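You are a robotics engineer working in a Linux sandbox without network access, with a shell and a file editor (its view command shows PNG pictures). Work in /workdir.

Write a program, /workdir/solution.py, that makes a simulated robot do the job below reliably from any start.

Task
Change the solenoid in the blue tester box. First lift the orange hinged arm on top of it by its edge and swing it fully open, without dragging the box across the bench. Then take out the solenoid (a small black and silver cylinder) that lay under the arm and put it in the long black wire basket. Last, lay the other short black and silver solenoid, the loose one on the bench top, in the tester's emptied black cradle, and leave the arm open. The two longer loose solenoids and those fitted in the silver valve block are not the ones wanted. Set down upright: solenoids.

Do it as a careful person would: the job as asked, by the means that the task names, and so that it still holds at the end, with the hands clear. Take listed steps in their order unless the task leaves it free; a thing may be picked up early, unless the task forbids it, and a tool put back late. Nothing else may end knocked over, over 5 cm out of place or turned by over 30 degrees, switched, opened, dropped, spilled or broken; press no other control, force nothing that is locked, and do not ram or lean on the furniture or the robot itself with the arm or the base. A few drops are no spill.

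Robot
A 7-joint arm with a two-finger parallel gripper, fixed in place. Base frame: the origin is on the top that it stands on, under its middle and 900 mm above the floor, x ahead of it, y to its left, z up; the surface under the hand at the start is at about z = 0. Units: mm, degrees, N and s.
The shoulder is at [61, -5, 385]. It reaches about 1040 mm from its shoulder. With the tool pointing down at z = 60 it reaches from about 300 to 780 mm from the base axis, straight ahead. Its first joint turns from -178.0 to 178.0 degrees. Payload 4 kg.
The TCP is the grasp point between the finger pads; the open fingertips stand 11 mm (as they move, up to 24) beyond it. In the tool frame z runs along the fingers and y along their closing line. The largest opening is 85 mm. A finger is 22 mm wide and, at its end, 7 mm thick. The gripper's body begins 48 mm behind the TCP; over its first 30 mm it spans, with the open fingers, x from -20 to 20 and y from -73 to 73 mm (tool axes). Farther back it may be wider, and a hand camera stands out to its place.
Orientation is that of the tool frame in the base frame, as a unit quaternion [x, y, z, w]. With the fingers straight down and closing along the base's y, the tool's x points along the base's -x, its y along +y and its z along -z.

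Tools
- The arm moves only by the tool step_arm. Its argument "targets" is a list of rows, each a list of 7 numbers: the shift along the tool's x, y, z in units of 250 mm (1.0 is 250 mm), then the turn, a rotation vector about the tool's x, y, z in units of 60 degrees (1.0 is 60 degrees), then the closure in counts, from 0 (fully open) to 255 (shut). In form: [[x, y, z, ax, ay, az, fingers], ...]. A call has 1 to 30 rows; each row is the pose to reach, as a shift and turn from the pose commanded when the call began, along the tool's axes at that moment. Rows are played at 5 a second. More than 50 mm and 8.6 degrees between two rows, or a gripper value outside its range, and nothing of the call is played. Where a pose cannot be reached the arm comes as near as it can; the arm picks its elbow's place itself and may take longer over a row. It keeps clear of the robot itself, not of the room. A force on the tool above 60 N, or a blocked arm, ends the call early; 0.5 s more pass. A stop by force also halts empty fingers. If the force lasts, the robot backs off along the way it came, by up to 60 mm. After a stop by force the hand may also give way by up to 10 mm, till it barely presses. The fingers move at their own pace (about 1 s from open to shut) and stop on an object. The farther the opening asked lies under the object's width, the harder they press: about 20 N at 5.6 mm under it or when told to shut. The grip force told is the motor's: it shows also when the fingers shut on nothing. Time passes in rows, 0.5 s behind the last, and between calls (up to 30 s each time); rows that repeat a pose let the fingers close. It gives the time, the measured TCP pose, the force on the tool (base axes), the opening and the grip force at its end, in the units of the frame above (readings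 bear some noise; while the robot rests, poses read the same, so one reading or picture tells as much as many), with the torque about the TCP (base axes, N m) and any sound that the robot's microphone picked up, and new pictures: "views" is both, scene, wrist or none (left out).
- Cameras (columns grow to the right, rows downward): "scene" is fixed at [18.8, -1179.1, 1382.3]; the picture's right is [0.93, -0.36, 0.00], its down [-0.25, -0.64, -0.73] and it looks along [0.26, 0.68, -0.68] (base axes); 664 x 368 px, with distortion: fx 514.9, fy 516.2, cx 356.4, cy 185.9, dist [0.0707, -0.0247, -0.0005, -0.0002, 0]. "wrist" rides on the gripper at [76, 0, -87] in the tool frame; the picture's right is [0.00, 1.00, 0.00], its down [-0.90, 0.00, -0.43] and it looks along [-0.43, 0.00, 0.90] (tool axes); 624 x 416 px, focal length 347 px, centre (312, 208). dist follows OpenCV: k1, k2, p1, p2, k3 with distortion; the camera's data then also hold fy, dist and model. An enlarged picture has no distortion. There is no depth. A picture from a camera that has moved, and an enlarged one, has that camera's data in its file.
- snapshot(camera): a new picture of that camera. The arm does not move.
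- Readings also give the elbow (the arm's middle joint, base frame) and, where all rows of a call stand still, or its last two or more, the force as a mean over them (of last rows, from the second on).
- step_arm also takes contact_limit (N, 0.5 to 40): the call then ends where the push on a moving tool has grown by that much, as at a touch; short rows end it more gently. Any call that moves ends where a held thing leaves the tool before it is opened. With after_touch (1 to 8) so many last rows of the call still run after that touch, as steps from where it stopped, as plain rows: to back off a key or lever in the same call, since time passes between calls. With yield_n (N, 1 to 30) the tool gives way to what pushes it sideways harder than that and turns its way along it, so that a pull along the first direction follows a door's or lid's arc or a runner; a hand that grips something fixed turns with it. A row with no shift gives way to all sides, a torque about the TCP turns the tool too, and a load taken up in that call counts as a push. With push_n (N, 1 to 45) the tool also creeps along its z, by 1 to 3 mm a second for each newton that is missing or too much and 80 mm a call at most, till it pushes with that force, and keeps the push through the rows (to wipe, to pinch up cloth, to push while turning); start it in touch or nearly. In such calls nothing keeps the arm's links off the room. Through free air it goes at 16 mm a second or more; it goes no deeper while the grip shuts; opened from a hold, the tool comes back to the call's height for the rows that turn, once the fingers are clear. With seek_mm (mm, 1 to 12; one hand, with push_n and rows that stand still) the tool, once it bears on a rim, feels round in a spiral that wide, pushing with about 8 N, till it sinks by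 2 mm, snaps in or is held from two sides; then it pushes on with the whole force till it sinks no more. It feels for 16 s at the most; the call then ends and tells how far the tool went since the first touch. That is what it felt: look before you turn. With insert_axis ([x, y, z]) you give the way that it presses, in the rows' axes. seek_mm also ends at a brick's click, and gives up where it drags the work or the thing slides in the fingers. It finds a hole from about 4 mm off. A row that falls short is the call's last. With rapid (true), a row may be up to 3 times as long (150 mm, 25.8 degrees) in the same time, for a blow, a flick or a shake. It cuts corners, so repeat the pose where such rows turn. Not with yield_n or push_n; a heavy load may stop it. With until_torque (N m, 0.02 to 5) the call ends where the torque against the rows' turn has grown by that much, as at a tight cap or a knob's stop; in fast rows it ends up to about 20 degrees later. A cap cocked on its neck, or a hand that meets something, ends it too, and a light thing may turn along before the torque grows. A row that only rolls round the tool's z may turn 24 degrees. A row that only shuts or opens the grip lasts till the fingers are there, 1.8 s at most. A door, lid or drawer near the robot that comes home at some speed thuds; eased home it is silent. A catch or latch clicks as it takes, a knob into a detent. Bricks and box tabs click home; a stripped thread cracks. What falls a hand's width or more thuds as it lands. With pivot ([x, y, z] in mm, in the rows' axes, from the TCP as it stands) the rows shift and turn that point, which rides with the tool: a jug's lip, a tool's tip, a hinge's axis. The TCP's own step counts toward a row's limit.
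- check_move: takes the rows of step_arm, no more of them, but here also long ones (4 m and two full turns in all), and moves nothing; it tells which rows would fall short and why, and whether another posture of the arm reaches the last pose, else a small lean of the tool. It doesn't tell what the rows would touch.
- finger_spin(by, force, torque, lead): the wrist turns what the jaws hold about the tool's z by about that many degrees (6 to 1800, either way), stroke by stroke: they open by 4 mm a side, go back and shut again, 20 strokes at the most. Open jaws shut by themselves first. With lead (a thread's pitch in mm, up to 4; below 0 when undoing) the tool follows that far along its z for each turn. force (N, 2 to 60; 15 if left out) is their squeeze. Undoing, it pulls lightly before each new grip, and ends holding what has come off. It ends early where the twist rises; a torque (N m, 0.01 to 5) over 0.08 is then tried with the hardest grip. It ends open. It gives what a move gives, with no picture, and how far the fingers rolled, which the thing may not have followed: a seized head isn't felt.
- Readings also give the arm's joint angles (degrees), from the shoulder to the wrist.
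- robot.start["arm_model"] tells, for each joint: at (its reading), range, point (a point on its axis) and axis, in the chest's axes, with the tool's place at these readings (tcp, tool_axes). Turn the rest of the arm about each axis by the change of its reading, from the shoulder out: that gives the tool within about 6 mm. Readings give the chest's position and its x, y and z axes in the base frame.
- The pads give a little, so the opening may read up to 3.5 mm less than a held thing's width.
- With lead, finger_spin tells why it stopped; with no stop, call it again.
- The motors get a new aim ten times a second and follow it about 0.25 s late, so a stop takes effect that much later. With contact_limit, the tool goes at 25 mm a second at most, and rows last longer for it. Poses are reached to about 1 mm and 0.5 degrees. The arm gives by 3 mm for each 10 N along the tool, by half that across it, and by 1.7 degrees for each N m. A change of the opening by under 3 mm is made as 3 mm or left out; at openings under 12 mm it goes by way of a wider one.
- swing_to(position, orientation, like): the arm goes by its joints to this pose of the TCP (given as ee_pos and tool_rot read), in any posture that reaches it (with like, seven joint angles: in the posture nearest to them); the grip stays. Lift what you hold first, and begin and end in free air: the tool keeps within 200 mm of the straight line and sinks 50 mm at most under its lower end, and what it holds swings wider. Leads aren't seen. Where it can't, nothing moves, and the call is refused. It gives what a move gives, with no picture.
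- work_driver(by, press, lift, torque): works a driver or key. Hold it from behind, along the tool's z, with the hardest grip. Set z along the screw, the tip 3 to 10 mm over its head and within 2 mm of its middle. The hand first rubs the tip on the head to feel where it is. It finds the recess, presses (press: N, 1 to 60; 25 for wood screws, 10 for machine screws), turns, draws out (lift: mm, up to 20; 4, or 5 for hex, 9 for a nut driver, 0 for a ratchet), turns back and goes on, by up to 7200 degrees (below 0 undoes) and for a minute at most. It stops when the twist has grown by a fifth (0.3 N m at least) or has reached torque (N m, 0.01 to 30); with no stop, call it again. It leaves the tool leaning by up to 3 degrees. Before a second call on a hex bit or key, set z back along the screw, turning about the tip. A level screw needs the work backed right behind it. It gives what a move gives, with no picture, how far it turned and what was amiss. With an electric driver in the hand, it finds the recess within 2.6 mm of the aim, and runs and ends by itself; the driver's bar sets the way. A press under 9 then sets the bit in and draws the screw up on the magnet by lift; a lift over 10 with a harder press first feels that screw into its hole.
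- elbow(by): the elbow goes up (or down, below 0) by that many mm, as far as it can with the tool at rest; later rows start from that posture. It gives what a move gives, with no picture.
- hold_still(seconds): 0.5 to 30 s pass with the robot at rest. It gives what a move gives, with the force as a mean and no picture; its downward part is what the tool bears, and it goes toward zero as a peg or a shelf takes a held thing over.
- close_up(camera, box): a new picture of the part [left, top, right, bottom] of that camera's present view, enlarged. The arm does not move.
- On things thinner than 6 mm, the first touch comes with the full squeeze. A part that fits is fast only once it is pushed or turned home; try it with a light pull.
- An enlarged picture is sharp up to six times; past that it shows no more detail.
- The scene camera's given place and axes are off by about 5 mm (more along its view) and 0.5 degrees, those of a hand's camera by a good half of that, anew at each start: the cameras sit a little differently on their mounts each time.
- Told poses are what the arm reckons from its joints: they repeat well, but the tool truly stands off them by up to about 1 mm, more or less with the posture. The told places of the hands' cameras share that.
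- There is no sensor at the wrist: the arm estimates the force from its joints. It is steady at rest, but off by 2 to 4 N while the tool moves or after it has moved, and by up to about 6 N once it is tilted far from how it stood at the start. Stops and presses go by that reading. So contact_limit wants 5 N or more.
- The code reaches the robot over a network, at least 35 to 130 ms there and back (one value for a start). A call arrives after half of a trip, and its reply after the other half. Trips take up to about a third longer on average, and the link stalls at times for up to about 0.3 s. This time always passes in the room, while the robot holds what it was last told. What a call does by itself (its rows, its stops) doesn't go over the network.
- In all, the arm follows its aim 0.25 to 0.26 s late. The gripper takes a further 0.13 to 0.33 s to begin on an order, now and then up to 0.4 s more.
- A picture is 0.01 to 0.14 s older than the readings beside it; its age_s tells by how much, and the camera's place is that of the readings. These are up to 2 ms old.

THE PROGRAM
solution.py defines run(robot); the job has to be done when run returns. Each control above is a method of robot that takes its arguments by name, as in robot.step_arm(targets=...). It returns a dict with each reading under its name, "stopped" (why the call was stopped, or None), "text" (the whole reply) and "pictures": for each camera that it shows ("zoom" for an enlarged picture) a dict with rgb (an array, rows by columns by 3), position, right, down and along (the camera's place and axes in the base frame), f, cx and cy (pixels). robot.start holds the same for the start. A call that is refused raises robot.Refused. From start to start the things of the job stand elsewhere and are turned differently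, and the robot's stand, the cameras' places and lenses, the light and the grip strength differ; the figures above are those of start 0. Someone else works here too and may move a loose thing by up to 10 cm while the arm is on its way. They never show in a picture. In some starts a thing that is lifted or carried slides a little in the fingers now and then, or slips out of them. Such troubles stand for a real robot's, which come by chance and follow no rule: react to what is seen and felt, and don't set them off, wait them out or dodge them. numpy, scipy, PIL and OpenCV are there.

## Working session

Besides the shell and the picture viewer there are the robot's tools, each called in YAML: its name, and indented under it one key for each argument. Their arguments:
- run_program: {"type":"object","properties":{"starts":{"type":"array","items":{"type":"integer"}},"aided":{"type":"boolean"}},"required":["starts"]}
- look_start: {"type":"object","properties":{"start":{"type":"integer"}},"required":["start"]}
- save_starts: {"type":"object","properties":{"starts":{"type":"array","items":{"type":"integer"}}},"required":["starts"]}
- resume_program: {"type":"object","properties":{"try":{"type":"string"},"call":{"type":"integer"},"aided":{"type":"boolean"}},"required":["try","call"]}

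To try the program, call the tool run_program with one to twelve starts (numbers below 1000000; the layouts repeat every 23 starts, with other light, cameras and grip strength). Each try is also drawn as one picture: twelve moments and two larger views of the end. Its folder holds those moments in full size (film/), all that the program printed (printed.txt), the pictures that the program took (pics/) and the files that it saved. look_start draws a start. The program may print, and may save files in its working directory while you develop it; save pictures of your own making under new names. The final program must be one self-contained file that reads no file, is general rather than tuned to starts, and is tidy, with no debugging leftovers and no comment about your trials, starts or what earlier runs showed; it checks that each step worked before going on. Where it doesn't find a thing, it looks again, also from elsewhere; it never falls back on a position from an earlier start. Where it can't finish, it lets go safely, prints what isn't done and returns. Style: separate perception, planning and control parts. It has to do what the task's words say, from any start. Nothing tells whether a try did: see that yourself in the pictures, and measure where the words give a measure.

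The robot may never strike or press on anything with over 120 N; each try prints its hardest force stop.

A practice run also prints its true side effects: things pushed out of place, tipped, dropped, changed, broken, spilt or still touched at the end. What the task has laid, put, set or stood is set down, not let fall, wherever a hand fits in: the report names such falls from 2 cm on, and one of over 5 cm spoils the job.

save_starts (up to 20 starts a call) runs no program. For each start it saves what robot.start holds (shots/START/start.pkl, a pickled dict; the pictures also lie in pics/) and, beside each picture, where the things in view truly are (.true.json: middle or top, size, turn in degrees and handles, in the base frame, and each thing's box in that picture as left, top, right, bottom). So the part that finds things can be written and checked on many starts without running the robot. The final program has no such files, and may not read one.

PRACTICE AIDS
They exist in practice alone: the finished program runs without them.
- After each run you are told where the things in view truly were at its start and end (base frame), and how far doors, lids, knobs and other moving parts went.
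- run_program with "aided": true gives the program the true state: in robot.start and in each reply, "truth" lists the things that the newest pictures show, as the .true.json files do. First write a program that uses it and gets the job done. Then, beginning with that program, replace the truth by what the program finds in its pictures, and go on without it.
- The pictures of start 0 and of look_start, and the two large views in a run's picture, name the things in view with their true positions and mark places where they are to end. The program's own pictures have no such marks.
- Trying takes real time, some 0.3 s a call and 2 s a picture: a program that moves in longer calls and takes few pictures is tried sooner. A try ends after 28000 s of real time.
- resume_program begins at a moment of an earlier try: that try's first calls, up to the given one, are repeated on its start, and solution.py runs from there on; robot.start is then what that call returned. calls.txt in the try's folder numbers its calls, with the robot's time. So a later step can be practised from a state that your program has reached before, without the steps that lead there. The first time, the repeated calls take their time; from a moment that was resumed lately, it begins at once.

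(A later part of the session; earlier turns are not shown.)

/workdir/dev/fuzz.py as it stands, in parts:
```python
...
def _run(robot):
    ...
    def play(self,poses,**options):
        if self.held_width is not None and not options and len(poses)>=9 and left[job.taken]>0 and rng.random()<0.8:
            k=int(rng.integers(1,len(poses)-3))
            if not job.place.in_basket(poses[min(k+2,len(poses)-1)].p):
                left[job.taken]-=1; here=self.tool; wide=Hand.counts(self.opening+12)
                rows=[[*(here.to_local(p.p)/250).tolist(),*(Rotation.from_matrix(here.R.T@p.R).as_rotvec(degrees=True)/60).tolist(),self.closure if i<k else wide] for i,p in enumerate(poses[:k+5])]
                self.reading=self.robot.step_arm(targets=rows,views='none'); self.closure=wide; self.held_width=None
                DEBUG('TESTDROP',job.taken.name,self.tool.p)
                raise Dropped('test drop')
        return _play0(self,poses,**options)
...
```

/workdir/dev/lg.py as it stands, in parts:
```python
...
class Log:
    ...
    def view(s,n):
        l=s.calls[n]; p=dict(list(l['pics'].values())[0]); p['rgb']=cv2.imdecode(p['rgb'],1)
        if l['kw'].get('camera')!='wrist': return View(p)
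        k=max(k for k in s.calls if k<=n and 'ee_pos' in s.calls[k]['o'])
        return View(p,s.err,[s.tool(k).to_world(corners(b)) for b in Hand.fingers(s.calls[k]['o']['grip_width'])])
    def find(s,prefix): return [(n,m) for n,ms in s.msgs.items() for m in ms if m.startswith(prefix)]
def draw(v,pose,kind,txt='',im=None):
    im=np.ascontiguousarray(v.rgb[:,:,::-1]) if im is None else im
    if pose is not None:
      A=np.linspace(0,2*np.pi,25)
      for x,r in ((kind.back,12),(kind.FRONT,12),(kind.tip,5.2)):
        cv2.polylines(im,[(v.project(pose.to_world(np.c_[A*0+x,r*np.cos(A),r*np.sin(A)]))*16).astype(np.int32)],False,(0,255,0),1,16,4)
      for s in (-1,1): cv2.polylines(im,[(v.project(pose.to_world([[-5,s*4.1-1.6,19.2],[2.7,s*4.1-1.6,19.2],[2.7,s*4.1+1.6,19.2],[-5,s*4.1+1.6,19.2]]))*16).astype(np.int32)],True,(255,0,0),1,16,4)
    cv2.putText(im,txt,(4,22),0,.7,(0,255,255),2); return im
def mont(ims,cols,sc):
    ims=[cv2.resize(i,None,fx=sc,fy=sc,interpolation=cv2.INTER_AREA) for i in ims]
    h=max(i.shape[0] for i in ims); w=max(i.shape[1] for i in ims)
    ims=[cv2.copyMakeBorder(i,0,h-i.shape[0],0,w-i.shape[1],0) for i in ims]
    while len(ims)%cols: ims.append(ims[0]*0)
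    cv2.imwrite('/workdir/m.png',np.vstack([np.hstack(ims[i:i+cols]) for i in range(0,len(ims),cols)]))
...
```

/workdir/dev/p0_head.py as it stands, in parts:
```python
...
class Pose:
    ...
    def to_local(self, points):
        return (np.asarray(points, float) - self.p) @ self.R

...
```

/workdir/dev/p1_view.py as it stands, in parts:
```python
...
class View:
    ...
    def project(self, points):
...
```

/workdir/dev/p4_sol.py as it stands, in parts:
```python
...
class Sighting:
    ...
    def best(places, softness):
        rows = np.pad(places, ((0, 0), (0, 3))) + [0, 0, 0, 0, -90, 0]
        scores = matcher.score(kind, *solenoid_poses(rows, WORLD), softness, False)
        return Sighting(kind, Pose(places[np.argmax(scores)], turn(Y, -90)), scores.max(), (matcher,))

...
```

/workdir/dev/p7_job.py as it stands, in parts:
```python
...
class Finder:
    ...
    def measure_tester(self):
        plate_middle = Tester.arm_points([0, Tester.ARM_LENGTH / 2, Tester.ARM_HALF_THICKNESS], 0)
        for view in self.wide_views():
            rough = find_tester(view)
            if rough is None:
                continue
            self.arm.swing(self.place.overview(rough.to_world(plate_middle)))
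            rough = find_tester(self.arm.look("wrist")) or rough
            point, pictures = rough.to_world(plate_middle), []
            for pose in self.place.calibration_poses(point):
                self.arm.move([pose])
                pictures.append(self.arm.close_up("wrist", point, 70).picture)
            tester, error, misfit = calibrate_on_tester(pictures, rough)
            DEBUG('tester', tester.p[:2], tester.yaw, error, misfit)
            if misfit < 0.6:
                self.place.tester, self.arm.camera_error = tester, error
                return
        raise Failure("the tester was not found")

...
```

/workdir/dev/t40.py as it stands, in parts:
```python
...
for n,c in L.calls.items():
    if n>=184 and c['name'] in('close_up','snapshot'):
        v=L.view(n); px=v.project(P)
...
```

run_program:
  starts: [0,2,4,5,8,9,12,13]
  aided: true

```text
start 0: the program ran to its end; ended at 447 s after 287 calls; force stops 2, the hardest at 60 N; side effects: none; picture: runs/025_start0/film.png
truly, at the start (base frame, mm): probe arm middle [455.0, 215.0, 115.0], turned to 0.1 degrees (shut -9.0, open 106.0); spare solenoid middle [444.0, 192.0, 94.0], turned -45.0 degrees; mesh basket top [802.0, -19.0, 5.0], turned 173.0 degrees; lock-up solenoid middle [335.0, -179.0, 16.0], turned -96.0 degrees; tester cradle top [438.0, 198.0, 79.0], turned -45.0 degrees; solenoid tester middle [438.0, 198.0, 60.0], turned -45.0 degrees; solenoid tester plug middle [617.0, 434.0, 200.0], turned -45.0 degrees; bath lid middle [205.0, 502.0, 205.0], turned -45.0 degrees; ultrasonic bath plug middle [419.0, 632.0, 270.0], turned -45.0 degrees
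truly, at the end (base frame, mm): probe arm middle [494.0, 254.0, 152.0], turned to 106.0 degrees (shut -9.0, open 106.0); spare solenoid middle [748.0, -42.0, 19.0], turned -6.0 degrees; mesh basket top [802.0, -19.0, 5.0], turned 173.0 degrees; lock-up solenoid middle [335.0, -179.0, 16.0], turned -96.0 degrees; tester cradle top [438.0, 198.0, 79.0], turned -45.0 degrees; solenoid tester middle [438.0, 198.0, 60.0], turned -45.0 degrees; shift solenoid middle [730.0, -557.0, 111.0], turned -113.0 degrees; shift solenoid middle [762.0, -570.0, 111.0], turned -113.0 degrees; shift solenoid middle [790.0, -582.0, 111.0], turned -113.0 degrees; shift solenoid middle [818.0, -597.0, 111.0], turned -113.0 degrees; shift solenoid middle [848.0, -610.0, 111.0], turned -113.0 degrees; valve body middle [799.0, -651.0, 110.0], turned -113.0 degrees; shift solenoid middle [902.0, -637.0, 111.0], turned -113.0 degrees; pliers handle middle [642.0, -385.0, 6.0], turned to -0.0 degrees (shut 0.0, open 24.0); clutch drum middle [764.0, -663.0, 40.0], turned -45.0 degrees; ring pliers middle [617.0, -342.0, 6.0], turned -45.0 degrees
truly, parts that move: probe arm turns from -9 (shut) to 106 (open) degrees: 0.1 at the start, 0.1 to 106 on the way, 106 at the end; tester on key slides from 0 (shut) to 2 (open) mm: -0 at the start, -0 to -0 on the way, -0 at the end; test key slides from 0 (shut) to 2 (open) mm: -0 at the start, -0 to -0 on the way, -0 at the end; pliers handle turns from 0 (shut) to 24 (open) degrees: -0 at the start, -0 to -0 on the way, -0 at the end; press lever turns from 0 (shut) to 126 (open) degrees: -0 at the start, -0 to -0 on the way, -0 at the end; pump hub bush slides from 0 (shut) to 15 (open) mm: 0 at the start, 0 to 0 on the way, 0 at the end; bath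 start key slides from 0 (shut) to 2 (open) mm: -0 at the start, -0 to -0 on the way, -0 at the end; bath heat key slides from 0 (shut) to 2 (open) mm: -0 at the start, -0 to -0 on the way, -0 at the end
Trying again: the fingers closed to 25 mm instead of 35.
Trying again: the hand met something.
Trying again: the hand met something.
Stopped, because the old solenoid was not found.
Not done: put the old solenoid in the basket; lay the new solenoid in the cradle; leave the orange arm open.

start 2: the program ran to its end; ended at 395 s after 266 calls; force stops 0; side effects: spare solenoid was dropped, not set down; picture: runs/025_start2/film.png
truly, at the start (base frame, mm): probe arm middle [526.0, 74.0, 115.0], turned to 0.1 degrees (shut -9.0, open 106.0); spare solenoid middle [515.0, 51.0, 94.0], turned -45.0 degrees; mesh basket top [920.0, -75.0, 5.0], turned -38.0 degrees; lock-up solenoid middle [302.0, -225.0, 16.0], turned 80.0 degrees; tester cradle top [509.0, 57.0, 79.0], turned -45.0 degrees; solenoid tester middle [509.0, 57.0, 60.0], turned -45.0 degrees; test key middle [509.0, -57.0, 35.0], slid to -0.0 (shut 0.0, open 2.0); tester on key middle [480.0, -29.0, 35.0], slid to -0.0 (shut 0.0, open 2.0); solenoid tester plug middle [688.0, 292.0, 200.0], turned -45.0 degrees; steel parts dish middle [438.0, -170.0, 21.0], turned -45.0 degrees; solenoid tester cord middle [628.0, 229.0, 38.0]; servo cover middle [339.0, -85.0, 6.0], turned -45.0 degrees; funnel middle [240.0, 14.0, 63.0], turned -45.0 degrees
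truly, at the end (base frame, mm): probe arm middle [564.0, 112.0, 152.0], turned to 106.0 degrees (shut -9.0, open 106.0); spare solenoid middle [505.0, 109.0, 94.0], turned 71.0 degrees; mesh basket top [920.0, -75.0, 5.0], turned -38.0 degrees; lock-up solenoid middle [302.0, -225.0, 16.0], turned 80.0 degrees; tester cradle top [509.0, 57.0, 79.0], turned -45.0 degrees; solenoid tester middle [509.0, 57.0, 60.0], turned -45.0 degrees; press lever middle [6.0, 671.0, 370.0], turned to -0.0 degrees (shut 0.0, open 126.0); lid middle [205.0, 629.0, 216.0], turned -45.0 degrees; bath lid middle [276.0, 361.0, 205.0], turned -45.0 degrees; press ram middle [-92.0, 658.0, 233.0], slid to -0.0 (shut 0.0, open 45.0); measuring jug middle [56.0, 467.0, 73.0], turned 45.0 degrees; pump hub bush middle [-99.0, 382.0, 45.0], slid to 0.0 (shut 0.0, open 15.0); gearbox fluid bottle middle [205.0, 629.0, 112.0], turned -45.0 degrees; ultrasonic bath middle [276.0, 361.0, 93.0], turned -45.0 degrees; pump hub middle [-99.0, 382.0, 20.0], turned -45.0 degrees; sun gear bush middle [-198.0, 452.0, 45.0], slid to 0.0 (shut 0.0, open 15.0)
truly, parts that move: probe arm turns from -9 (shut) to 106 (open) degrees: 0.1 at the start, 0.1 to 106 on the way, 106 at the end; test key slides from 0 (shut) to 2 (open) mm: -0 at the start, -0 to -0 on the way, -0 at the end; tester on key slides from 0 (shut) to 2 (open) mm: -0 at the start, -0 to -0 on the way, -0 at the end; bath heat key slides from 0 (shut) to 2 (open) mm: -0 at the start, -0 to -0 on the way, -0 at the end; bath start key slides from 0 (shut) to 2 (open) mm: -0 at the start, -0 to -0 on the way, -0 at the end; press lever turns from 0 (shut) to 126 (open) degrees: -0 at the start, -0 to -0 on the way, -0 at the end; press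 ram slides from 0 (shut) to 45 (open) mm: -0 at the start, -0 to -0 on the way, -0 at the end; pump hub bush slides from 0 (shut) to 15 (open) mm: 0 at the start, 0 to 0 on the way, 0 at the end
Trying again: test drop.
Stopped, because the old solenoid was not found.
Not done: put the old solenoid in the basket; lay the new solenoid in the cradle; leave the orange arm open.

start 4: the program ran to its end; ended at 171 s after 78 calls; force stops 0; side effects: spare solenoid was dropped, not set down; picture: runs/025_start4/film.png
truly, at the start (base frame, mm): probe arm middle [597.0, 74.0, 115.0], turned to 0.1 degrees (shut -9.0, open 106.0); spare solenoid middle [586.0, 51.0, 94.0], turned -45.0 degrees; mesh basket top [916.0, -106.0, 5.0], turned -30.0 degrees; lock-up solenoid middle [294.0, -270.0, 16.0], turned -81.0 degrees; tester cradle top [580.0, 57.0, 79.0], turned -45.0 degrees; solenoid tester middle [580.0, 57.0, 60.0], turned -45.0 degrees; tester on key middle [551.0, -29.0, 35.0], slid to -0.0 (shut 0.0, open 2.0); test key middle [579.0, -57.0, 35.0], slid to -0.0 (shut 0.0, open 2.0); steel parts dish middle [509.0, -170.0, 21.0], turned -45.0 degrees
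truly, at the end (base frame, mm): probe arm middle [635.0, 112.0, 152.0], turned to 106.0 degrees (shut -9.0, open 106.0); spare solenoid middle [623.0, 14.0, 87.0], turned -135.0 degrees; mesh basket top [916.0, -106.0, 5.0], turned -30.0 degrees; lock-up solenoid middle [294.0, -270.0, 16.0], turned -81.0 degrees; tester cradle top [580.0, 57.0, 79.0], turned -45.0 degrees; solenoid tester middle [580.0, 57.0, 60.0], turned -45.0 degrees; tester on key middle [551.0, -29.0, 35.0], slid to -0.0 (shut 0.0, open 2.0); test key middle [579.0, -57.0, 35.0], slid to -0.0 (shut 0.0, open 2.0); solenoid tester plug middle [759.0, 292.0, 200.0], turned -45.0 degrees; solenoid tester cord middle [699.0, 229.0, 38.0]; steel parts dish middle [509.0, -170.0, 21.0], turned -45.0 degrees; servo cover middle [410.0, -85.0, 6.0], turned -45.0 degrees; funnel middle [311.0, 14.0, 63.0], turned -45.0 degrees; mesh basket middle [916.0, -106.0, 72.0], turned -30.0 degrees; bath lid middle [346.0, 361.0, 205.0], turned -45.0 degrees
truly, parts that move: probe arm turns from -9 (shut) to 106 (open) degrees: 0.1 at the start, 0.1 to 106 on the way, 106 at the end; tester on key slides from 0 (shut) to 2 (open) mm: -0 at the start, -0 to -0 on the way, -0 at the end; test key slides from 0 (shut) to 2 (open) mm: -0 at the start, -0 to -0 on the way, -0 at the end; bath heat key slides from 0 (shut) to 2 (open) mm: -0 at the start, -0 to -0 on the way, -0 at the end
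Trying again: test drop.
Stopped, because the old solenoid lies where the hand cannot take it.
Not done: put the old solenoid in the basket; lay the new solenoid in the cradle; leave the orange arm open.

start 5: the program ran to its end; ended at 265 s after 129 calls; force stops 0; side effects: lockup solenoid was dropped, not set down; picture: runs/025_start5/film.png
truly, at the start (base frame, mm): probe arm middle [455.0, 215.0, 115.0], turned to 0.1 degrees (shut -9.0, open 106.0); spare solenoid middle [444.0, 192.0, 94.0], turned -45.0 degrees; mesh basket top [875.0, 51.0, 5.0], turned -42.0 degrees; lock-up solenoid middle [350.0, -166.0, 16.0], turned -55.0 degrees; tester cradle top [438.0, 198.0, 79.0], turned -45.0 degrees; solenoid tester middle [438.0, 198.0, 60.0], turned -45.0 degrees; steel parts dish middle [368.0, -28.0, 21.0], turned -45.0 degrees; test key middle [438.0, 84.0, 35.0], slid to -0.0 (shut 0.0, open 2.0); tester on key middle [410.0, 113.0, 35.0], slid to -0.0 (shut 0.0, open 2.0)
truly, at the end (base frame, mm): probe arm middle [494.0, 254.0, 152.0], turned to 106.0 degrees (shut -9.0, open 106.0); spare solenoid middle [798.0, 121.0, 19.0], turned -43.0 degrees; mesh basket top [875.0, 51.0, 5.0], turned -42.0 degrees; lock-up solenoid middle [440.0, 199.0, 95.0], turned 137.0 degrees; tester cradle top [438.0, 198.0, 79.0], turned -45.0 degrees; solenoid tester middle [438.0, 198.0, 60.0], turned -45.0 degrees; tester on key middle [410.0, 113.0, 35.0], slid to -0.0 (shut 0.0, open 2.0); test key middle [438.0, 84.0, 35.0], slid to -0.0 (shut 0.0, open 2.0); solenoid tester plug middle [617.0, 434.0, 200.0], turned -45.0 degrees; solenoid tester cord middle [558.0, 370.0, 38.0]; servo cover middle [269.0, 57.0, 6.0],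 turned -45.0 degrees; steel parts dish middle [368.0, -28.0, 21.0], turned -45.0 degrees; bath heat key middle [209.0, 365.0, 45.0], slid to -0.0 (shut 0.0, open 2.0); funnel middle [170.0, 156.0, 63.0], turned -45.0 degrees; bath lid middle [205.0, 502.0, 205.0], turned -45.0 degrees; bath start key middle [181.0, 393.0, 45.0], slid to -0.0 (shut 0.0, open 2.0)
truly, parts that move: probe arm turns from -9 (shut) to 106 (open) degrees: 0.1 at the start, 0.1 to 106 on the way, 106 at the end; test key slides from 0 (shut) to 2 (open) mm: -0 at the start, -0 to -0 on the way, -0 at the end; tester on key slides from 0 (shut) to 2 (open) mm: -0 at the start, -0 to -0 on the way, -0 at the end; bath heat key slides from 0 (shut) to 2 (open) mm: -0 at the start, -0 to -0 on the way, -0 at the end; bath start key slides from 0 (shut) to 2 (open) mm: -0 at the start, -0 to -0 on the way, -0 at the end; pliers handle turns from 0 (shut) to 24 (open) degrees: -0 at the start, -0 to -0 on the way, -0 at the end
Trying again: test drop.
Trying again: test drop.
Done: the old solenoid is in the basket, the new one in the cradle, and the orange arm is open.

start 8: the program ran to its end; ended at 434 s after 289 calls; force stops 0; side effects: spare solenoid was dropped, not set down; picture: runs/025_start8/film.png
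truly, at the start (base frame, mm): probe arm middle [526.0, 74.0, 115.0], turned to 0.1 degrees (shut -9.0, open 106.0); spare solenoid middle [515.0, 51.0, 94.0], turned -45.0 degrees; mesh basket top [969.0, -99.0, 5.0], turned -46.0 degrees; lock-up solenoid middle [216.0, -212.0, 16.0], turned -36.0 degrees; tester cradle top [509.0, 57.0, 79.0], turned -45.0 degrees; solenoid tester middle [509.0, 57.0, 60.0], turned -45.0 degrees; bath lid middle [276.0, 361.0, 205.0], turned -45.0 degrees; ultrasonic bath plug middle [490.0, 490.0, 270.0], turned -45.0 degrees; ultrasonic bath middle [276.0, 361.0, 93.0], turned -45.0 degrees; bath start key middle [252.0, 252.0, 45.0], slid to -0.0 (shut 0.0, open 2.0); bath heat key middle [280.0, 224.0, 45.0], slid to -0.0 (shut 0.0, open 2.0); ultrasonic bath cord middle [447.0, 474.0, 68.0]; solenoid tester plug middle [688.0, 292.0, 200.0], turned -45.0 degrees
truly, at the end (base frame, mm): probe arm middle [564.0, 112.0, 152.0], turned to 106.0 degrees (shut -9.0, open 106.0); spare solenoid middle [803.0, -99.0, 14.0], turned 107.0 degrees; mesh basket top [969.0, -99.0, 5.0], turned -46.0 degrees; lock-up solenoid middle [216.0, -212.0, 16.0], turned -36.0 degrees; tester cradle top [509.0, 57.0, 79.0], turned -45.0 degrees; solenoid tester middle [509.0, 57.0, 60.0], turned -45.0 degrees; press lever middle [7.0, 671.0, 370.0], turned to -0.0 degrees (shut 0.0, open 126.0); lid middle [205.0, 629.0, 216.0], turned -45.0 degrees; bath lid middle [276.0, 361.0, 205.0], turned -45.0 degrees; press ram middle [-92.0, 658.0, 233.0], slid to -0.0 (shut 0.0, open 45.0); measuring jug middle [57.0, 467.0, 73.0], turned 45.0 degrees; pump hub bush middle [-99.0, 382.0, 45.0], slid to 0.0 (shut 0.0, open 15.0); gearbox fluid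 bottle middle [205.0, 629.0, 112.0], turned -45.0 degrees; ultrasonic bath middle [276.0, 361.0, 93.0], turned -45.0 degrees; pump hub middle [-99.0, 382.0, 20.0], turned -45.0 degrees; sun gear bush middle [-198.0, 453.0, 45.0], slid to 0.0 (shut 0.0, open 15.0)
truly, parts that move: probe arm turns from -9 (shut) to 106 (open) degrees: 0.1 at the start, 0.1 to 106 on the way, 106 at the end; bath start key slides from 0 (shut) to 2 (open) mm: -0 at the start, -0 to -0 on the way, -0 at the end; bath heat key slides from 0 (shut) to 2 (open) mm: -0 at the start, -0 to -0 on the way, -0 at the end; tester on key slides from 0 (shut) to 2 (open) mm: -0 at the start, -0 to -0 on the way, -0 at the end; test key slides from 0 (shut) to 2 (open) mm: -0 at the start, -0 to -0 on the way, -0 at the end; pliers handle turns from 0 (shut) to 24 (open) degrees: -0 at the start, -0 to -0 on the way, -0 at the end; press lever turns from 0 (shut) to 126 (open) degrees: -0 at the start, -0 to -0 on the way, -0 at the end; press ram slides from 0 (shut) to 45 (open) mm: -0 at the start, -0 to -0 on the way, -0 at the end
Trying again: test drop.
Trying again: test drop.
Stopped, because the old solenoid was not found.
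Not done: put the old solenoid in the basket; lay the new solenoid in the cradle; leave the orange arm open.

start 9: the program ran to its end; ended at 1363 s after 820 calls; force stops 0; side effects: lockup solenoid was dropped, not set down; lock-up solenoid was let fall 10 cm into its place; picture: runs/025_start9/film.png
truly, at the start (base frame, mm): probe arm middle [562.0, 109.0, 115.0], turned to 0.1 degrees (shut -9.0, open 106.0); spare solenoid middle [550.0, 86.0, 94.0], turned -45.0 degrees; mesh basket top [914.0, -107.0, 5.0], turned 147.0 degrees; lock-up solenoid middle [503.0, -326.0, 16.0], turned -50.0 degrees; tester cradle top [544.0, 92.0, 79.0], turned -45.0 degrees; solenoid tester middle [544.0, 92.0, 60.0], turned -45.0 degrees; bath lid middle [311.0, 396.0, 205.0], turned -45.0 degrees; ultrasonic bath plug middle [525.0, 525.0, 270.0], turned -45.0 degrees; bath heat key middle [316.0, 259.0, 45.0], slid to -0.0 (shut 0.0, open 2.0); solenoid tester plug middle [723.0, 327.0, 200.0], turned -45.0 degrees; bath start key middle [287.0, 287.0, 45.0], slid to -0.0 (shut 0.0, open 2.0)
truly, at the end (base frame, mm): probe arm middle [600.0, 147.0, 152.0], turned to 106.0 degrees (shut -9.0, open 106.0); spare solenoid middle [839.0, -41.0, 19.0], turned 149.0 degrees; mesh basket top [914.0, -107.0, 5.0], turned 147.0 degrees; lock-up solenoid middle [537.0, 98.0, 95.0], turned 137.0 degrees; tester cradle top [544.0, 92.0, 79.0], turned -45.0 degrees; solenoid tester middle [544.0, 92.0, 60.0], turned -45.0 degrees; tester on key middle [516.0, 7.0, 35.0], slid to -0.0 (shut 0.0, open 2.0); test key middle [544.0, -22.0, 35.0], slid to -0.0 (shut 0.0, open 2.0); solenoid tester plug middle [723.0, 327.0, 200.0], turned -45.0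 degrees; solenoid tester cord middle [664.0, 264.0, 38.0]; servo cover middle [375.0, -49.0, 6.0], turned -45.0 degrees; steel parts dish middle [474.0, -134.0, 21.0], turned -45.0 degrees; bath heat key middle [316.0, 259.0, 45.0], slid to -0.0 (shut 0.0, open 2.0); funnel middle [276.0, 49.0, 63.0], turned -45.0 degrees; bath lid middle [311.0, 396.0, 205.0], turned -45.0 degrees; ultrasonic bath plug middle [525.0, 525.0, 270.0], turned -45.0 degrees
truly, parts that move: probe arm turns from -9 (shut) to 106 (open) degrees: 0.1 at the start, 0.1 to 106 on the way, 106 at the end; bath heat key slides from 0 (shut) to 2 (open) mm: -0 at the start, -0 to -0 on the way, -0 at the end; bath start key slides from 0 (shut) to 2 (open) mm: -0 at the start, -0 to -0 on the way, -0 at the end; tester on key slides from 0 (shut) to 2 (open) mm: -0 at the start, -0 to -0 on the way, -0 at the end; test key slides from 0 (shut) to 2 (open) mm: -0 at the start, -0 to -0 on the way, -0 at the end; press lever turns from 0 (shut) to 126 (open) degrees: -0 at the start, -0 to -0 on the way, -0 at the end; press ram slides from 0 (shut) to 45 (open) mm: -0 at the start, -0 to -0 on the way, -0 at the end; pump hub bush slides from 0 (shut) to 15 (open) mm: 0 at the start, 0 to 0 on the way, 0 at the end
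Trying again: the solenoid slipped out of the fingers.
Trying again: test drop.
Trying again: test drop.
Trying again: test drop.
Trying again: test drop.
Trying again: the new solenoid is no longer where it was.
Done: the old solenoid is in the basket, the new one in the cradle, and the orange arm is open.

start 12: the program ran to its end; ended at 1230 s after 621 calls; force stops 0; side effects: lockup solenoid was dropped, not set down; picture: runs/025_start12/film.png
truly, at the start (base frame, mm): probe arm middle [526.0, 74.0, 115.0], turned to 0.1 degrees (shut -9.0, open 106.0); spare solenoid middle [515.0, 51.0, 94.0], turned -45.0 degrees; mesh basket top [833.0, -171.0, 5.0], turned -59.0 degrees; lock-up solenoid middle [218.0, -186.0, 16.0], turned -138.0 degrees; tester cradle top [509.0, 57.0, 79.0], turned -45.0 degrees; solenoid tester middle [509.0, 57.0, 60.0], turned -45.0 degrees; tester on key middle [480.0, -29.0, 35.0], slid to -0.0 (shut 0.0, open 2.0); test key middle [509.0, -57.0, 35.0], slid to -0.0 (shut 0.0, open 2.0); steel parts dish middle [438.0, -170.0, 21.0], turned -45.0 degrees; servo cover middle [339.0, -85.0, 6.0], turned -45.0 degrees
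truly, at the end (base frame, mm): probe arm middle [564.0, 112.0, 152.0], turned to 106.0 degrees (shut -9.0, open 106.0); spare solenoid middle [770.0, -92.0, 19.0], turned 121.0 degrees; mesh basket top [833.0, -171.0, 5.0], turned -59.0 degrees; lock-up solenoid middle [508.0, 55.0, 95.0], turned -45.0 degrees; tester cradle top [509.0, 57.0, 79.0], turned -45.0 degrees; solenoid tester middle [509.0, 57.0, 60.0], turned -45.0 degrees; tester on key middle [480.0, -29.0, 35.0], slid to -0.0 (shut 0.0, open 2.0); test key middle [509.0, -57.0, 35.0], slid to -0.0 (shut 0.0, open 2.0); solenoid tester plug middle [688.0, 292.0, 200.0], turned -45.0 degrees; solenoid tester cord middle [628.0, 229.0, 38.0]; servo cover middle [337.0, -87.0, 6.0], turned -46.0 degrees; steel parts dish middle [438.0, -172.0, 21.0], turned -42.0 degrees; bath heat key middle [280.0, 224.0, 45.0], slid to -0.0 (shut 0.0, open 2.0); funnel middle [239.0, 12.0, 63.0], turned -45.0 degrees; bath lid middle [276.0, 361.0, 205.0], turned -45.0 degrees; bath start key middle [252.0, 252.0, 45.0], slid to -0.0 (shut 0.0, open 2.0)
truly, parts that move: probe arm turns from -9 (shut) to 106 (open) degrees: 0.1 at the start, 0.1 to 106 on the way, 106 at the end; tester on key slides from 0 (shut) to 2 (open) mm: -0 at the start, -0 to -0 on the way, -0 at the end; test key slides from 0 (shut) to 2 (open) mm: -0 at the start, -0 to -0 on the way, -0 at the end; bath heat key slides from 0 (shut) to 2 (open) mm: -0 at the start, -0 to -0 on the way, -0 at the end; bath start key slides from 0 (shut) to 2 (open) mm: -0 at the start, -0 to -0 on the way, -0 at the end
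Trying again: test drop.
Trying again: test drop.
Trying again: the solenoid slipped out of the fingers.
Trying again: the solenoid slipped out of the fingers.
Trying again: test drop.
Trying again: the solenoid slipped out of the fingers.
Trying again: test drop.
Trying again: test drop.
Trying again: the fingers met something beside the new solenoid.
Trying again: the fingers met something beside the new solenoid.
Trying again: the fingers met something beside the new solenoid.
Trying again: the fingers met something beside the new solenoid.
Done: the old solenoid is in the basket, the new one in the cradle, and the orange arm is open.

start 13: the program ran to its end; ended at 395 s after 203 calls; force stops 0; side effects: lockup solenoid was dropped, not set down; picture: runs/025_start13/film.png
truly, at the start (base frame, mm): probe arm middle [562.0, 39.0, 115.0], turned to 0.1 degrees (shut -9.0, open 106.0); spare solenoid middle [550.0, 15.0, 94.0], turned -45.0 degrees; mesh basket top [914.0, -174.0, 5.0], turned -30.0 degrees; lock-up solenoid middle [202.0, -391.0, 16.0], turned 91.0 degrees; tester cradle top [544.0, 21.0, 79.0], turned -45.0 degrees; solenoid tester middle [544.0, 21.0, 60.0], turned -45.0 degrees; steel parts dish middle [474.0, -205.0, 21.0], turned -45.0 degrees; servo cover middle [375.0, -120.0, 6.0], turned -45.0 degrees
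truly, at the end (base frame, mm): probe arm middle [600.0, 77.0, 152.0], turned to 106.0 degrees (shut -9.0, open 106.0); spare solenoid middle [833.0, -123.0, 19.0], turned -32.0 degrees; mesh basket top [914.0, -174.0, 5.0], turned -30.0 degrees; lock-up solenoid middle [545.0, 24.0, 95.0], turned 135.0 degrees; tester cradle top [544.0, 21.0, 79.0], turned -45.0 degrees; solenoid tester middle [544.0, 21.0, 60.0], turned -45.0 degrees; tester on key middle [516.0, -64.0, 35.0], slid to -0.0 (shut 0.0, open 2.0); test key middle [544.0, -92.0, 35.0], slid to -0.0 (shut 0.0, open 2.0); solenoid tester plug middle [723.0, 257.0, 200.0], turned -45.0 degrees; solenoid tester cord middle [664.0, 193.0, 38.0]; servo cover middle [375.0, -120.0, 6.0], turned -45.0 degrees; steel parts dish middle [474.0, -205.0, 21.0], turned -45.0 degrees; bath heat key middle [315.0, 188.0, 45.0], slid to -0.0 (shut 0.0, open 2.0); funnel middle [276.0, -21.0, 63.0], turned -45.0 degrees; bath lid middle [311.0, 325.0, 205.0], turned -45.0 degrees
truly, parts that move: probe arm turns from -9 (shut) to 106 (open) degrees: 0.1 at the start, 0.1 to 106 on the way, 106 at the end; tester on key slides from 0 (shut) to 2 (open) mm: -0 at the start, -0 to -0 on the way, -0 at the end; test key slides from 0 (shut) to 2 (open) mm: -0 at the start, -0 to -0 on the way, -0 at the end; bath heat key slides from 0 (shut) to 2 (open) mm: -0 at the start, -0 to -0 on the way, -0 at the end
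Trying again: test drop.
Trying again: test drop.
Trying again: test drop.
Done: the old solenoid is in the basket, the new one in the cradle, and the orange arm is open.
```

```bash
cd /workdir; grep -v "^  #" runs/025_start0/debug.txt | sed -n '8,50p' | cut -c1-120
```

```text
arm 106.0 0.97
basket fit [800.5 -18.2 0.0] -6.60 1.17 0.65
fit wrist old 35 [446.5 190.8 91.0] -45.2 0.06 -0.40 54.9
kinds 43.2 55.0
set-down 51.3 [-62.0 -27.9 -0.3 0.1 -8.2] 4.03 4.74
confirm [446.7 190.8 90.7] -44.9 -0.31 -0.35 57.8
  joint [446.6 190.8 90.9] -45.0 0.05 -0.44 56.1
grip 50.8 17.4
   truth spare [444.0 192.0 140.0] -45.0 tilt 0 [125.0 156.0]
   truth spare [716.0 -37.0 175.0] -7.00 tilt 0 [160.0 191.0]
rim -1.50 0.65 2.50 0.51
in hand [1.3 2.7 -7.0] [-1.2 -3.0 -1.7] 40.1
   rolled 3.33 39.7
   slid [1.2 0.8 -3.4]
set-down 51.3 [-63.2 -27.1 -0.1 -0.3 -8.1] 0.48 1.28
   truth spare [717.0 -38.0 173.0] -7.00 tilt 0 [158.0 189.0]
rim 0.00 0.65 0.00 0.49
in hand [-0.1 0.4 -1.0] [0.1 -1.5 -0.4] 36.8
   rolled 1.53 37.4
   slid [-0.1 0.1 -0.5]
   truth spare [718.0 -38.0 175.0] -7.00 tilt 0 [159.0 190.0]
   truth spare [737.0 -40.0 82.0] -7.00 tilt 0 [66.0 97.0]
   truth spare [738.0 -40.0 21.0] -6.00 tilt 1 [5.0 36.0]
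basket short 0.64 0.48 [0.8 -1.0 -1.9]
   truth spare [738.0 -40.0 19.0] -6.00 tilt 0 [4.0 35.0]
fit wrist old 35 [706.1 -40.9 24.3] -8.95 11.9 156.5 27.1
grasp 614.6 35.2 [-11.7 14.3 80.0]
grasp 614.6 35.2 [-11.7 14.3 80.0]
grip 25.2 0.20
   truth spare [748.0 -42.0 19.0] -6.00 tilt 0 [4.0 35.0]
SETBACK the fingers closed to 25 mm instead of 35
fit wrist old 35 [716.9 -42.6 24.0] -10.8 19.7 156.6 22.3
fit wrist old 50 [752.8 -37.8 16.8] -18.2 3.80 13.0 25.7
fit wrist old 50 [638.5 -74.5 14.7] -99.5 -5.45 97.9 19.1
fit wrist old 50 [670.7 -78.2 19.5] -97.1 -6.60 179.7 19.1
fit wrist old 50 [728.7 56.4 19.6] 83.9 -10.7 180.0 19.6
fit wrist old 50 [752.7 -38.0 16.8] -18.3 3.22 11.7 24.4
fit wrist old 50 [678.2 -79.3 16.0] -95.5 -5.42 -125.4 18.9
fit wrist old 50 [638.8 66.8 20.3] 83.6 -10.7 -158.6 18.6
fit wrist old 50 [792.8 -83.6 19.6] -95.8 -10.3 -178.9 18.4
fit wrist old 50 [797.1 -7.5 23.7] 55.3 2.25 179.3 20.1
fit wrist old 50 [700.8 59.6 20.0] 83.8 -10.7 -175.0 18.9
fit wrist old 50 [800.3 -45.3 23.1] 52.6 -14.0 126.2 20.2
```

```bash
cd /workdir/dev; export OMP_NUM_THREADS=1 OPENBLAS_NUM_THREADS=1; python - <<'E'
from lg import *
L=Log('025_start0')
ns=[n for n,m in L.find('fit wrist old 35')]; print(ns)
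for n,m in L.find('stop')+L.find('SETB'): print(n,m)
print(L.err)
ims=[draw(L.view(n),None,None,f'#{n}') for n in ns[1:3]]
L2=Log('025_start2'); 
for run,P in (('025_start2',[505,109,94.]),('025_start8',[803,-99,14.]),('025_start4',[623,14,87.]),('025_start8',[803,-99,14.])):
    L=Log(run); best=[]
    for n,c in L.calls.items():
        if c['name']=='close_up' and n>L.find('TESTDROP')[-1][0]:
            v=L.view(n); px=v.project(np.array(P))
            if (px>60).all() and (px<v.size-60).all() and v.camera.to_local(P)[2]>0: best.append((n,c['kw']['camera'],np.round(np.linalg.norm(px-v.size/2)),[m[10:] for m in L.msgs.get(n,[]) if m.startswith('fit')]))
    best.sort(key=lambda b:b[2])
    if len(ims)<5:
        for b in best[:6]: print(run,b)
    b=best[0] if len(ims)<5 else best[1]
    ims.append(draw(L.view(b[0]),None,None,f'{run[9:]} #{b[0]}'))
mont(ims,2,1)
E
```

```text
[32, 57, 69, 100, 135, 166, 178, 201, 224, 244, 257, 286]
130 stop stopped in row 19: the force on the tool passed its limit at [484.6 519.7 307.6] [-0.5 -1.8 -0.2]
132 stop stopped in row 6: the force on the tool passed its limit at  [566.5 439.1 305.0] [-0.9 -1.9 0.4]
65 SETBACK the fingers closed to 25 mm instead of 35
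130 SETBACK the hand met something
132 SETBACK the hand met something
[-0.8  1.7 -3.   0.2  0.4  0. ]
025_start2 (124, 'wrist', np.float64(37.0), ['old 50 [509.5 149.5 87.1] -147.3 -0.21 -90.4 25.2'])
025_start2 (71, 'wrist', np.float64(44.0), ['old 50 [505.6 79.8 97.8] 137.0 -4.45 139.8 25.2'])
025_start2 (79, 'wrist', np.float64(98.0), ['old 35 [471.7 72.8 98.8] -132.2 -6.75 151.5 27.7'])
025_start2 (68, 'wrist', np.float64(107.0), ['old 50 [474.9 83.6 99.4] 137.4 -10.6 -170.7 30.5'])
025_start2 (61, 'wrist', np.float64(112.0), [])
025_start2 (118, 'wrist', np.float64(112.0), ['old 50 [575.3 59.1 94.8] 49.4 -17.0 -93.8 17.0'])Traceback (most recent call last):
  File "<stdin>", line 17, in <module>
IndexError: list index out of range
```

View /workdir/m.png

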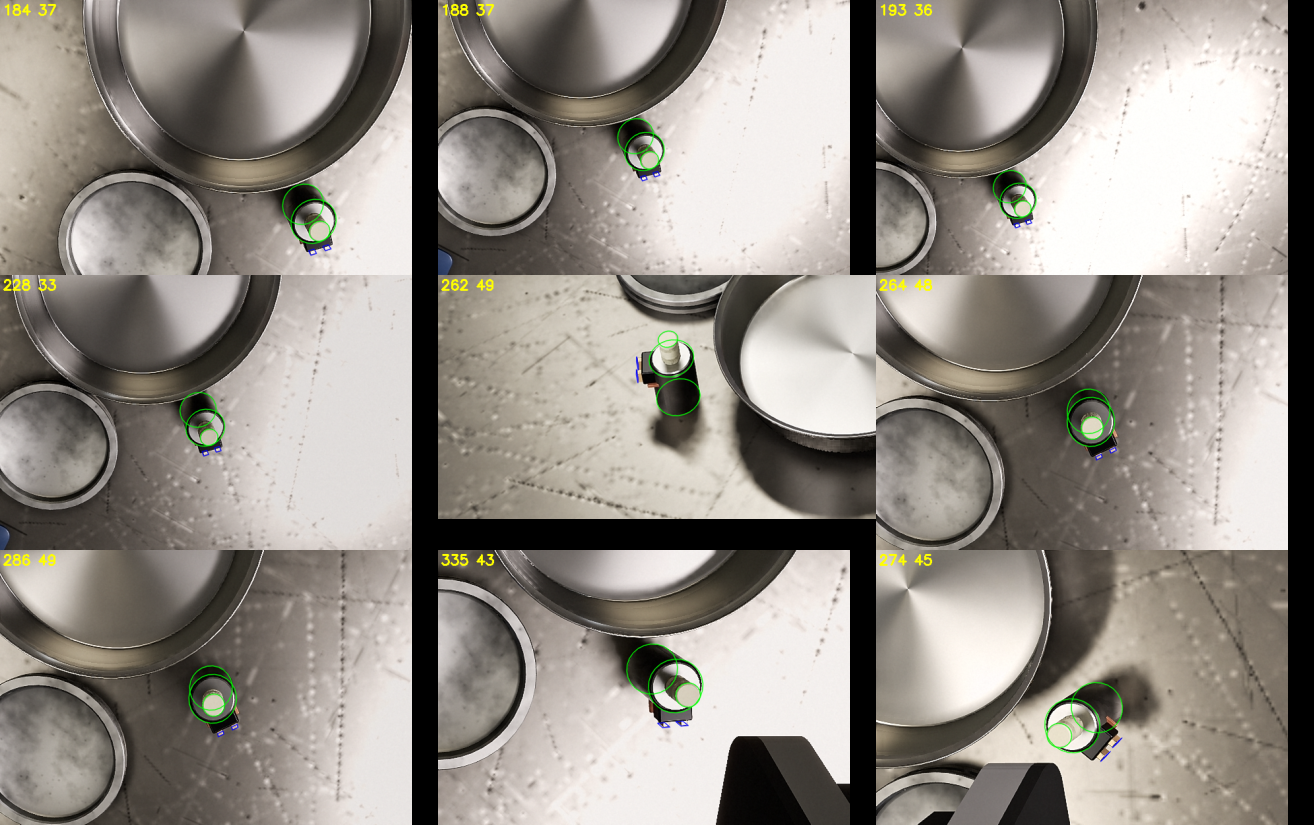

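```bash
cd /workdir/dev; export OMP_NUM_THREADS=1 OPENBLAS_NUM_THREADS=1; cat > near.py <<'E'
from lg import *
def near(run,P,after=0,kinds=('close_up',)):
    L=Log(run); best=[]; P=np.array(P,float)
    for n,c in L.calls.items():
        if c['name'] in kinds and n>after:
            v=L.view(n); px=v.project(P)
            if (px>20).all() and (px<v.size-20).all() and v.camera.to_local(P)[2]>0: best.append((n,c['kw']['camera'],int(np.linalg.norm(px-v.size/2)),[m[10:] for m in L.msgs.get(n,[]) if m.startswith('fit')]))
    return L,sorted(best,key=lambda b:b[2])
E
python - <<'E'
from near import *
L=Log('025_start0'); ims=[draw(L.view(n),None,None,f'0 #{n}') for n in (57,69)]
for run,P,k in (('025_start2',[505,109,94.],2),('025_start8',[803,-99,14.],1),('025_start4',[623,14,87.],1)):
    L=Log(run); L,b=near(run,P,L.find('TESTDROP')[-1][0],('close_up',) if run!='025_start8' else ('close_up','snapshot')); print(run,L.find('TESTDROP'),b[:4] if run!='025_start2' else '')
    for x in b[:k]: ims.append(draw(L.view(x[0]),None,None,f'{run[9:]} #{x[0]}'))
mont(ims,2,1)
E
```

```text
025_start2 [(40, 'TESTDROP old solenoid [621.8 31.4 249.7]')] 
025_start8 [(40, 'TESTDROP old solenoid [760.9 -4.8 244.6]'), (97, 'TESTDROP old solenoid [610.4 -15.3 245.3]')] [(180, 'scene', 105, []), (200, 'scene', 105, []), (220, 'scene', 105, []), (239, 'scene', 105, [])]
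025_start4 [(38, 'TESTDROP old solenoid [747.1 -8.4 248.9]')] [(72, 'wrist', 12, ['old 35 [625.1 8.8 87.3] -135.2 -2.16 88.9 42.9']), (77, 'wrist', 27, []), (74, 'wrist', 30, []), (71, 'wrist', 49, ['old 50 [624.7 8.7 88.1] -135.3 -2.46 88.1 40.0'])]
```

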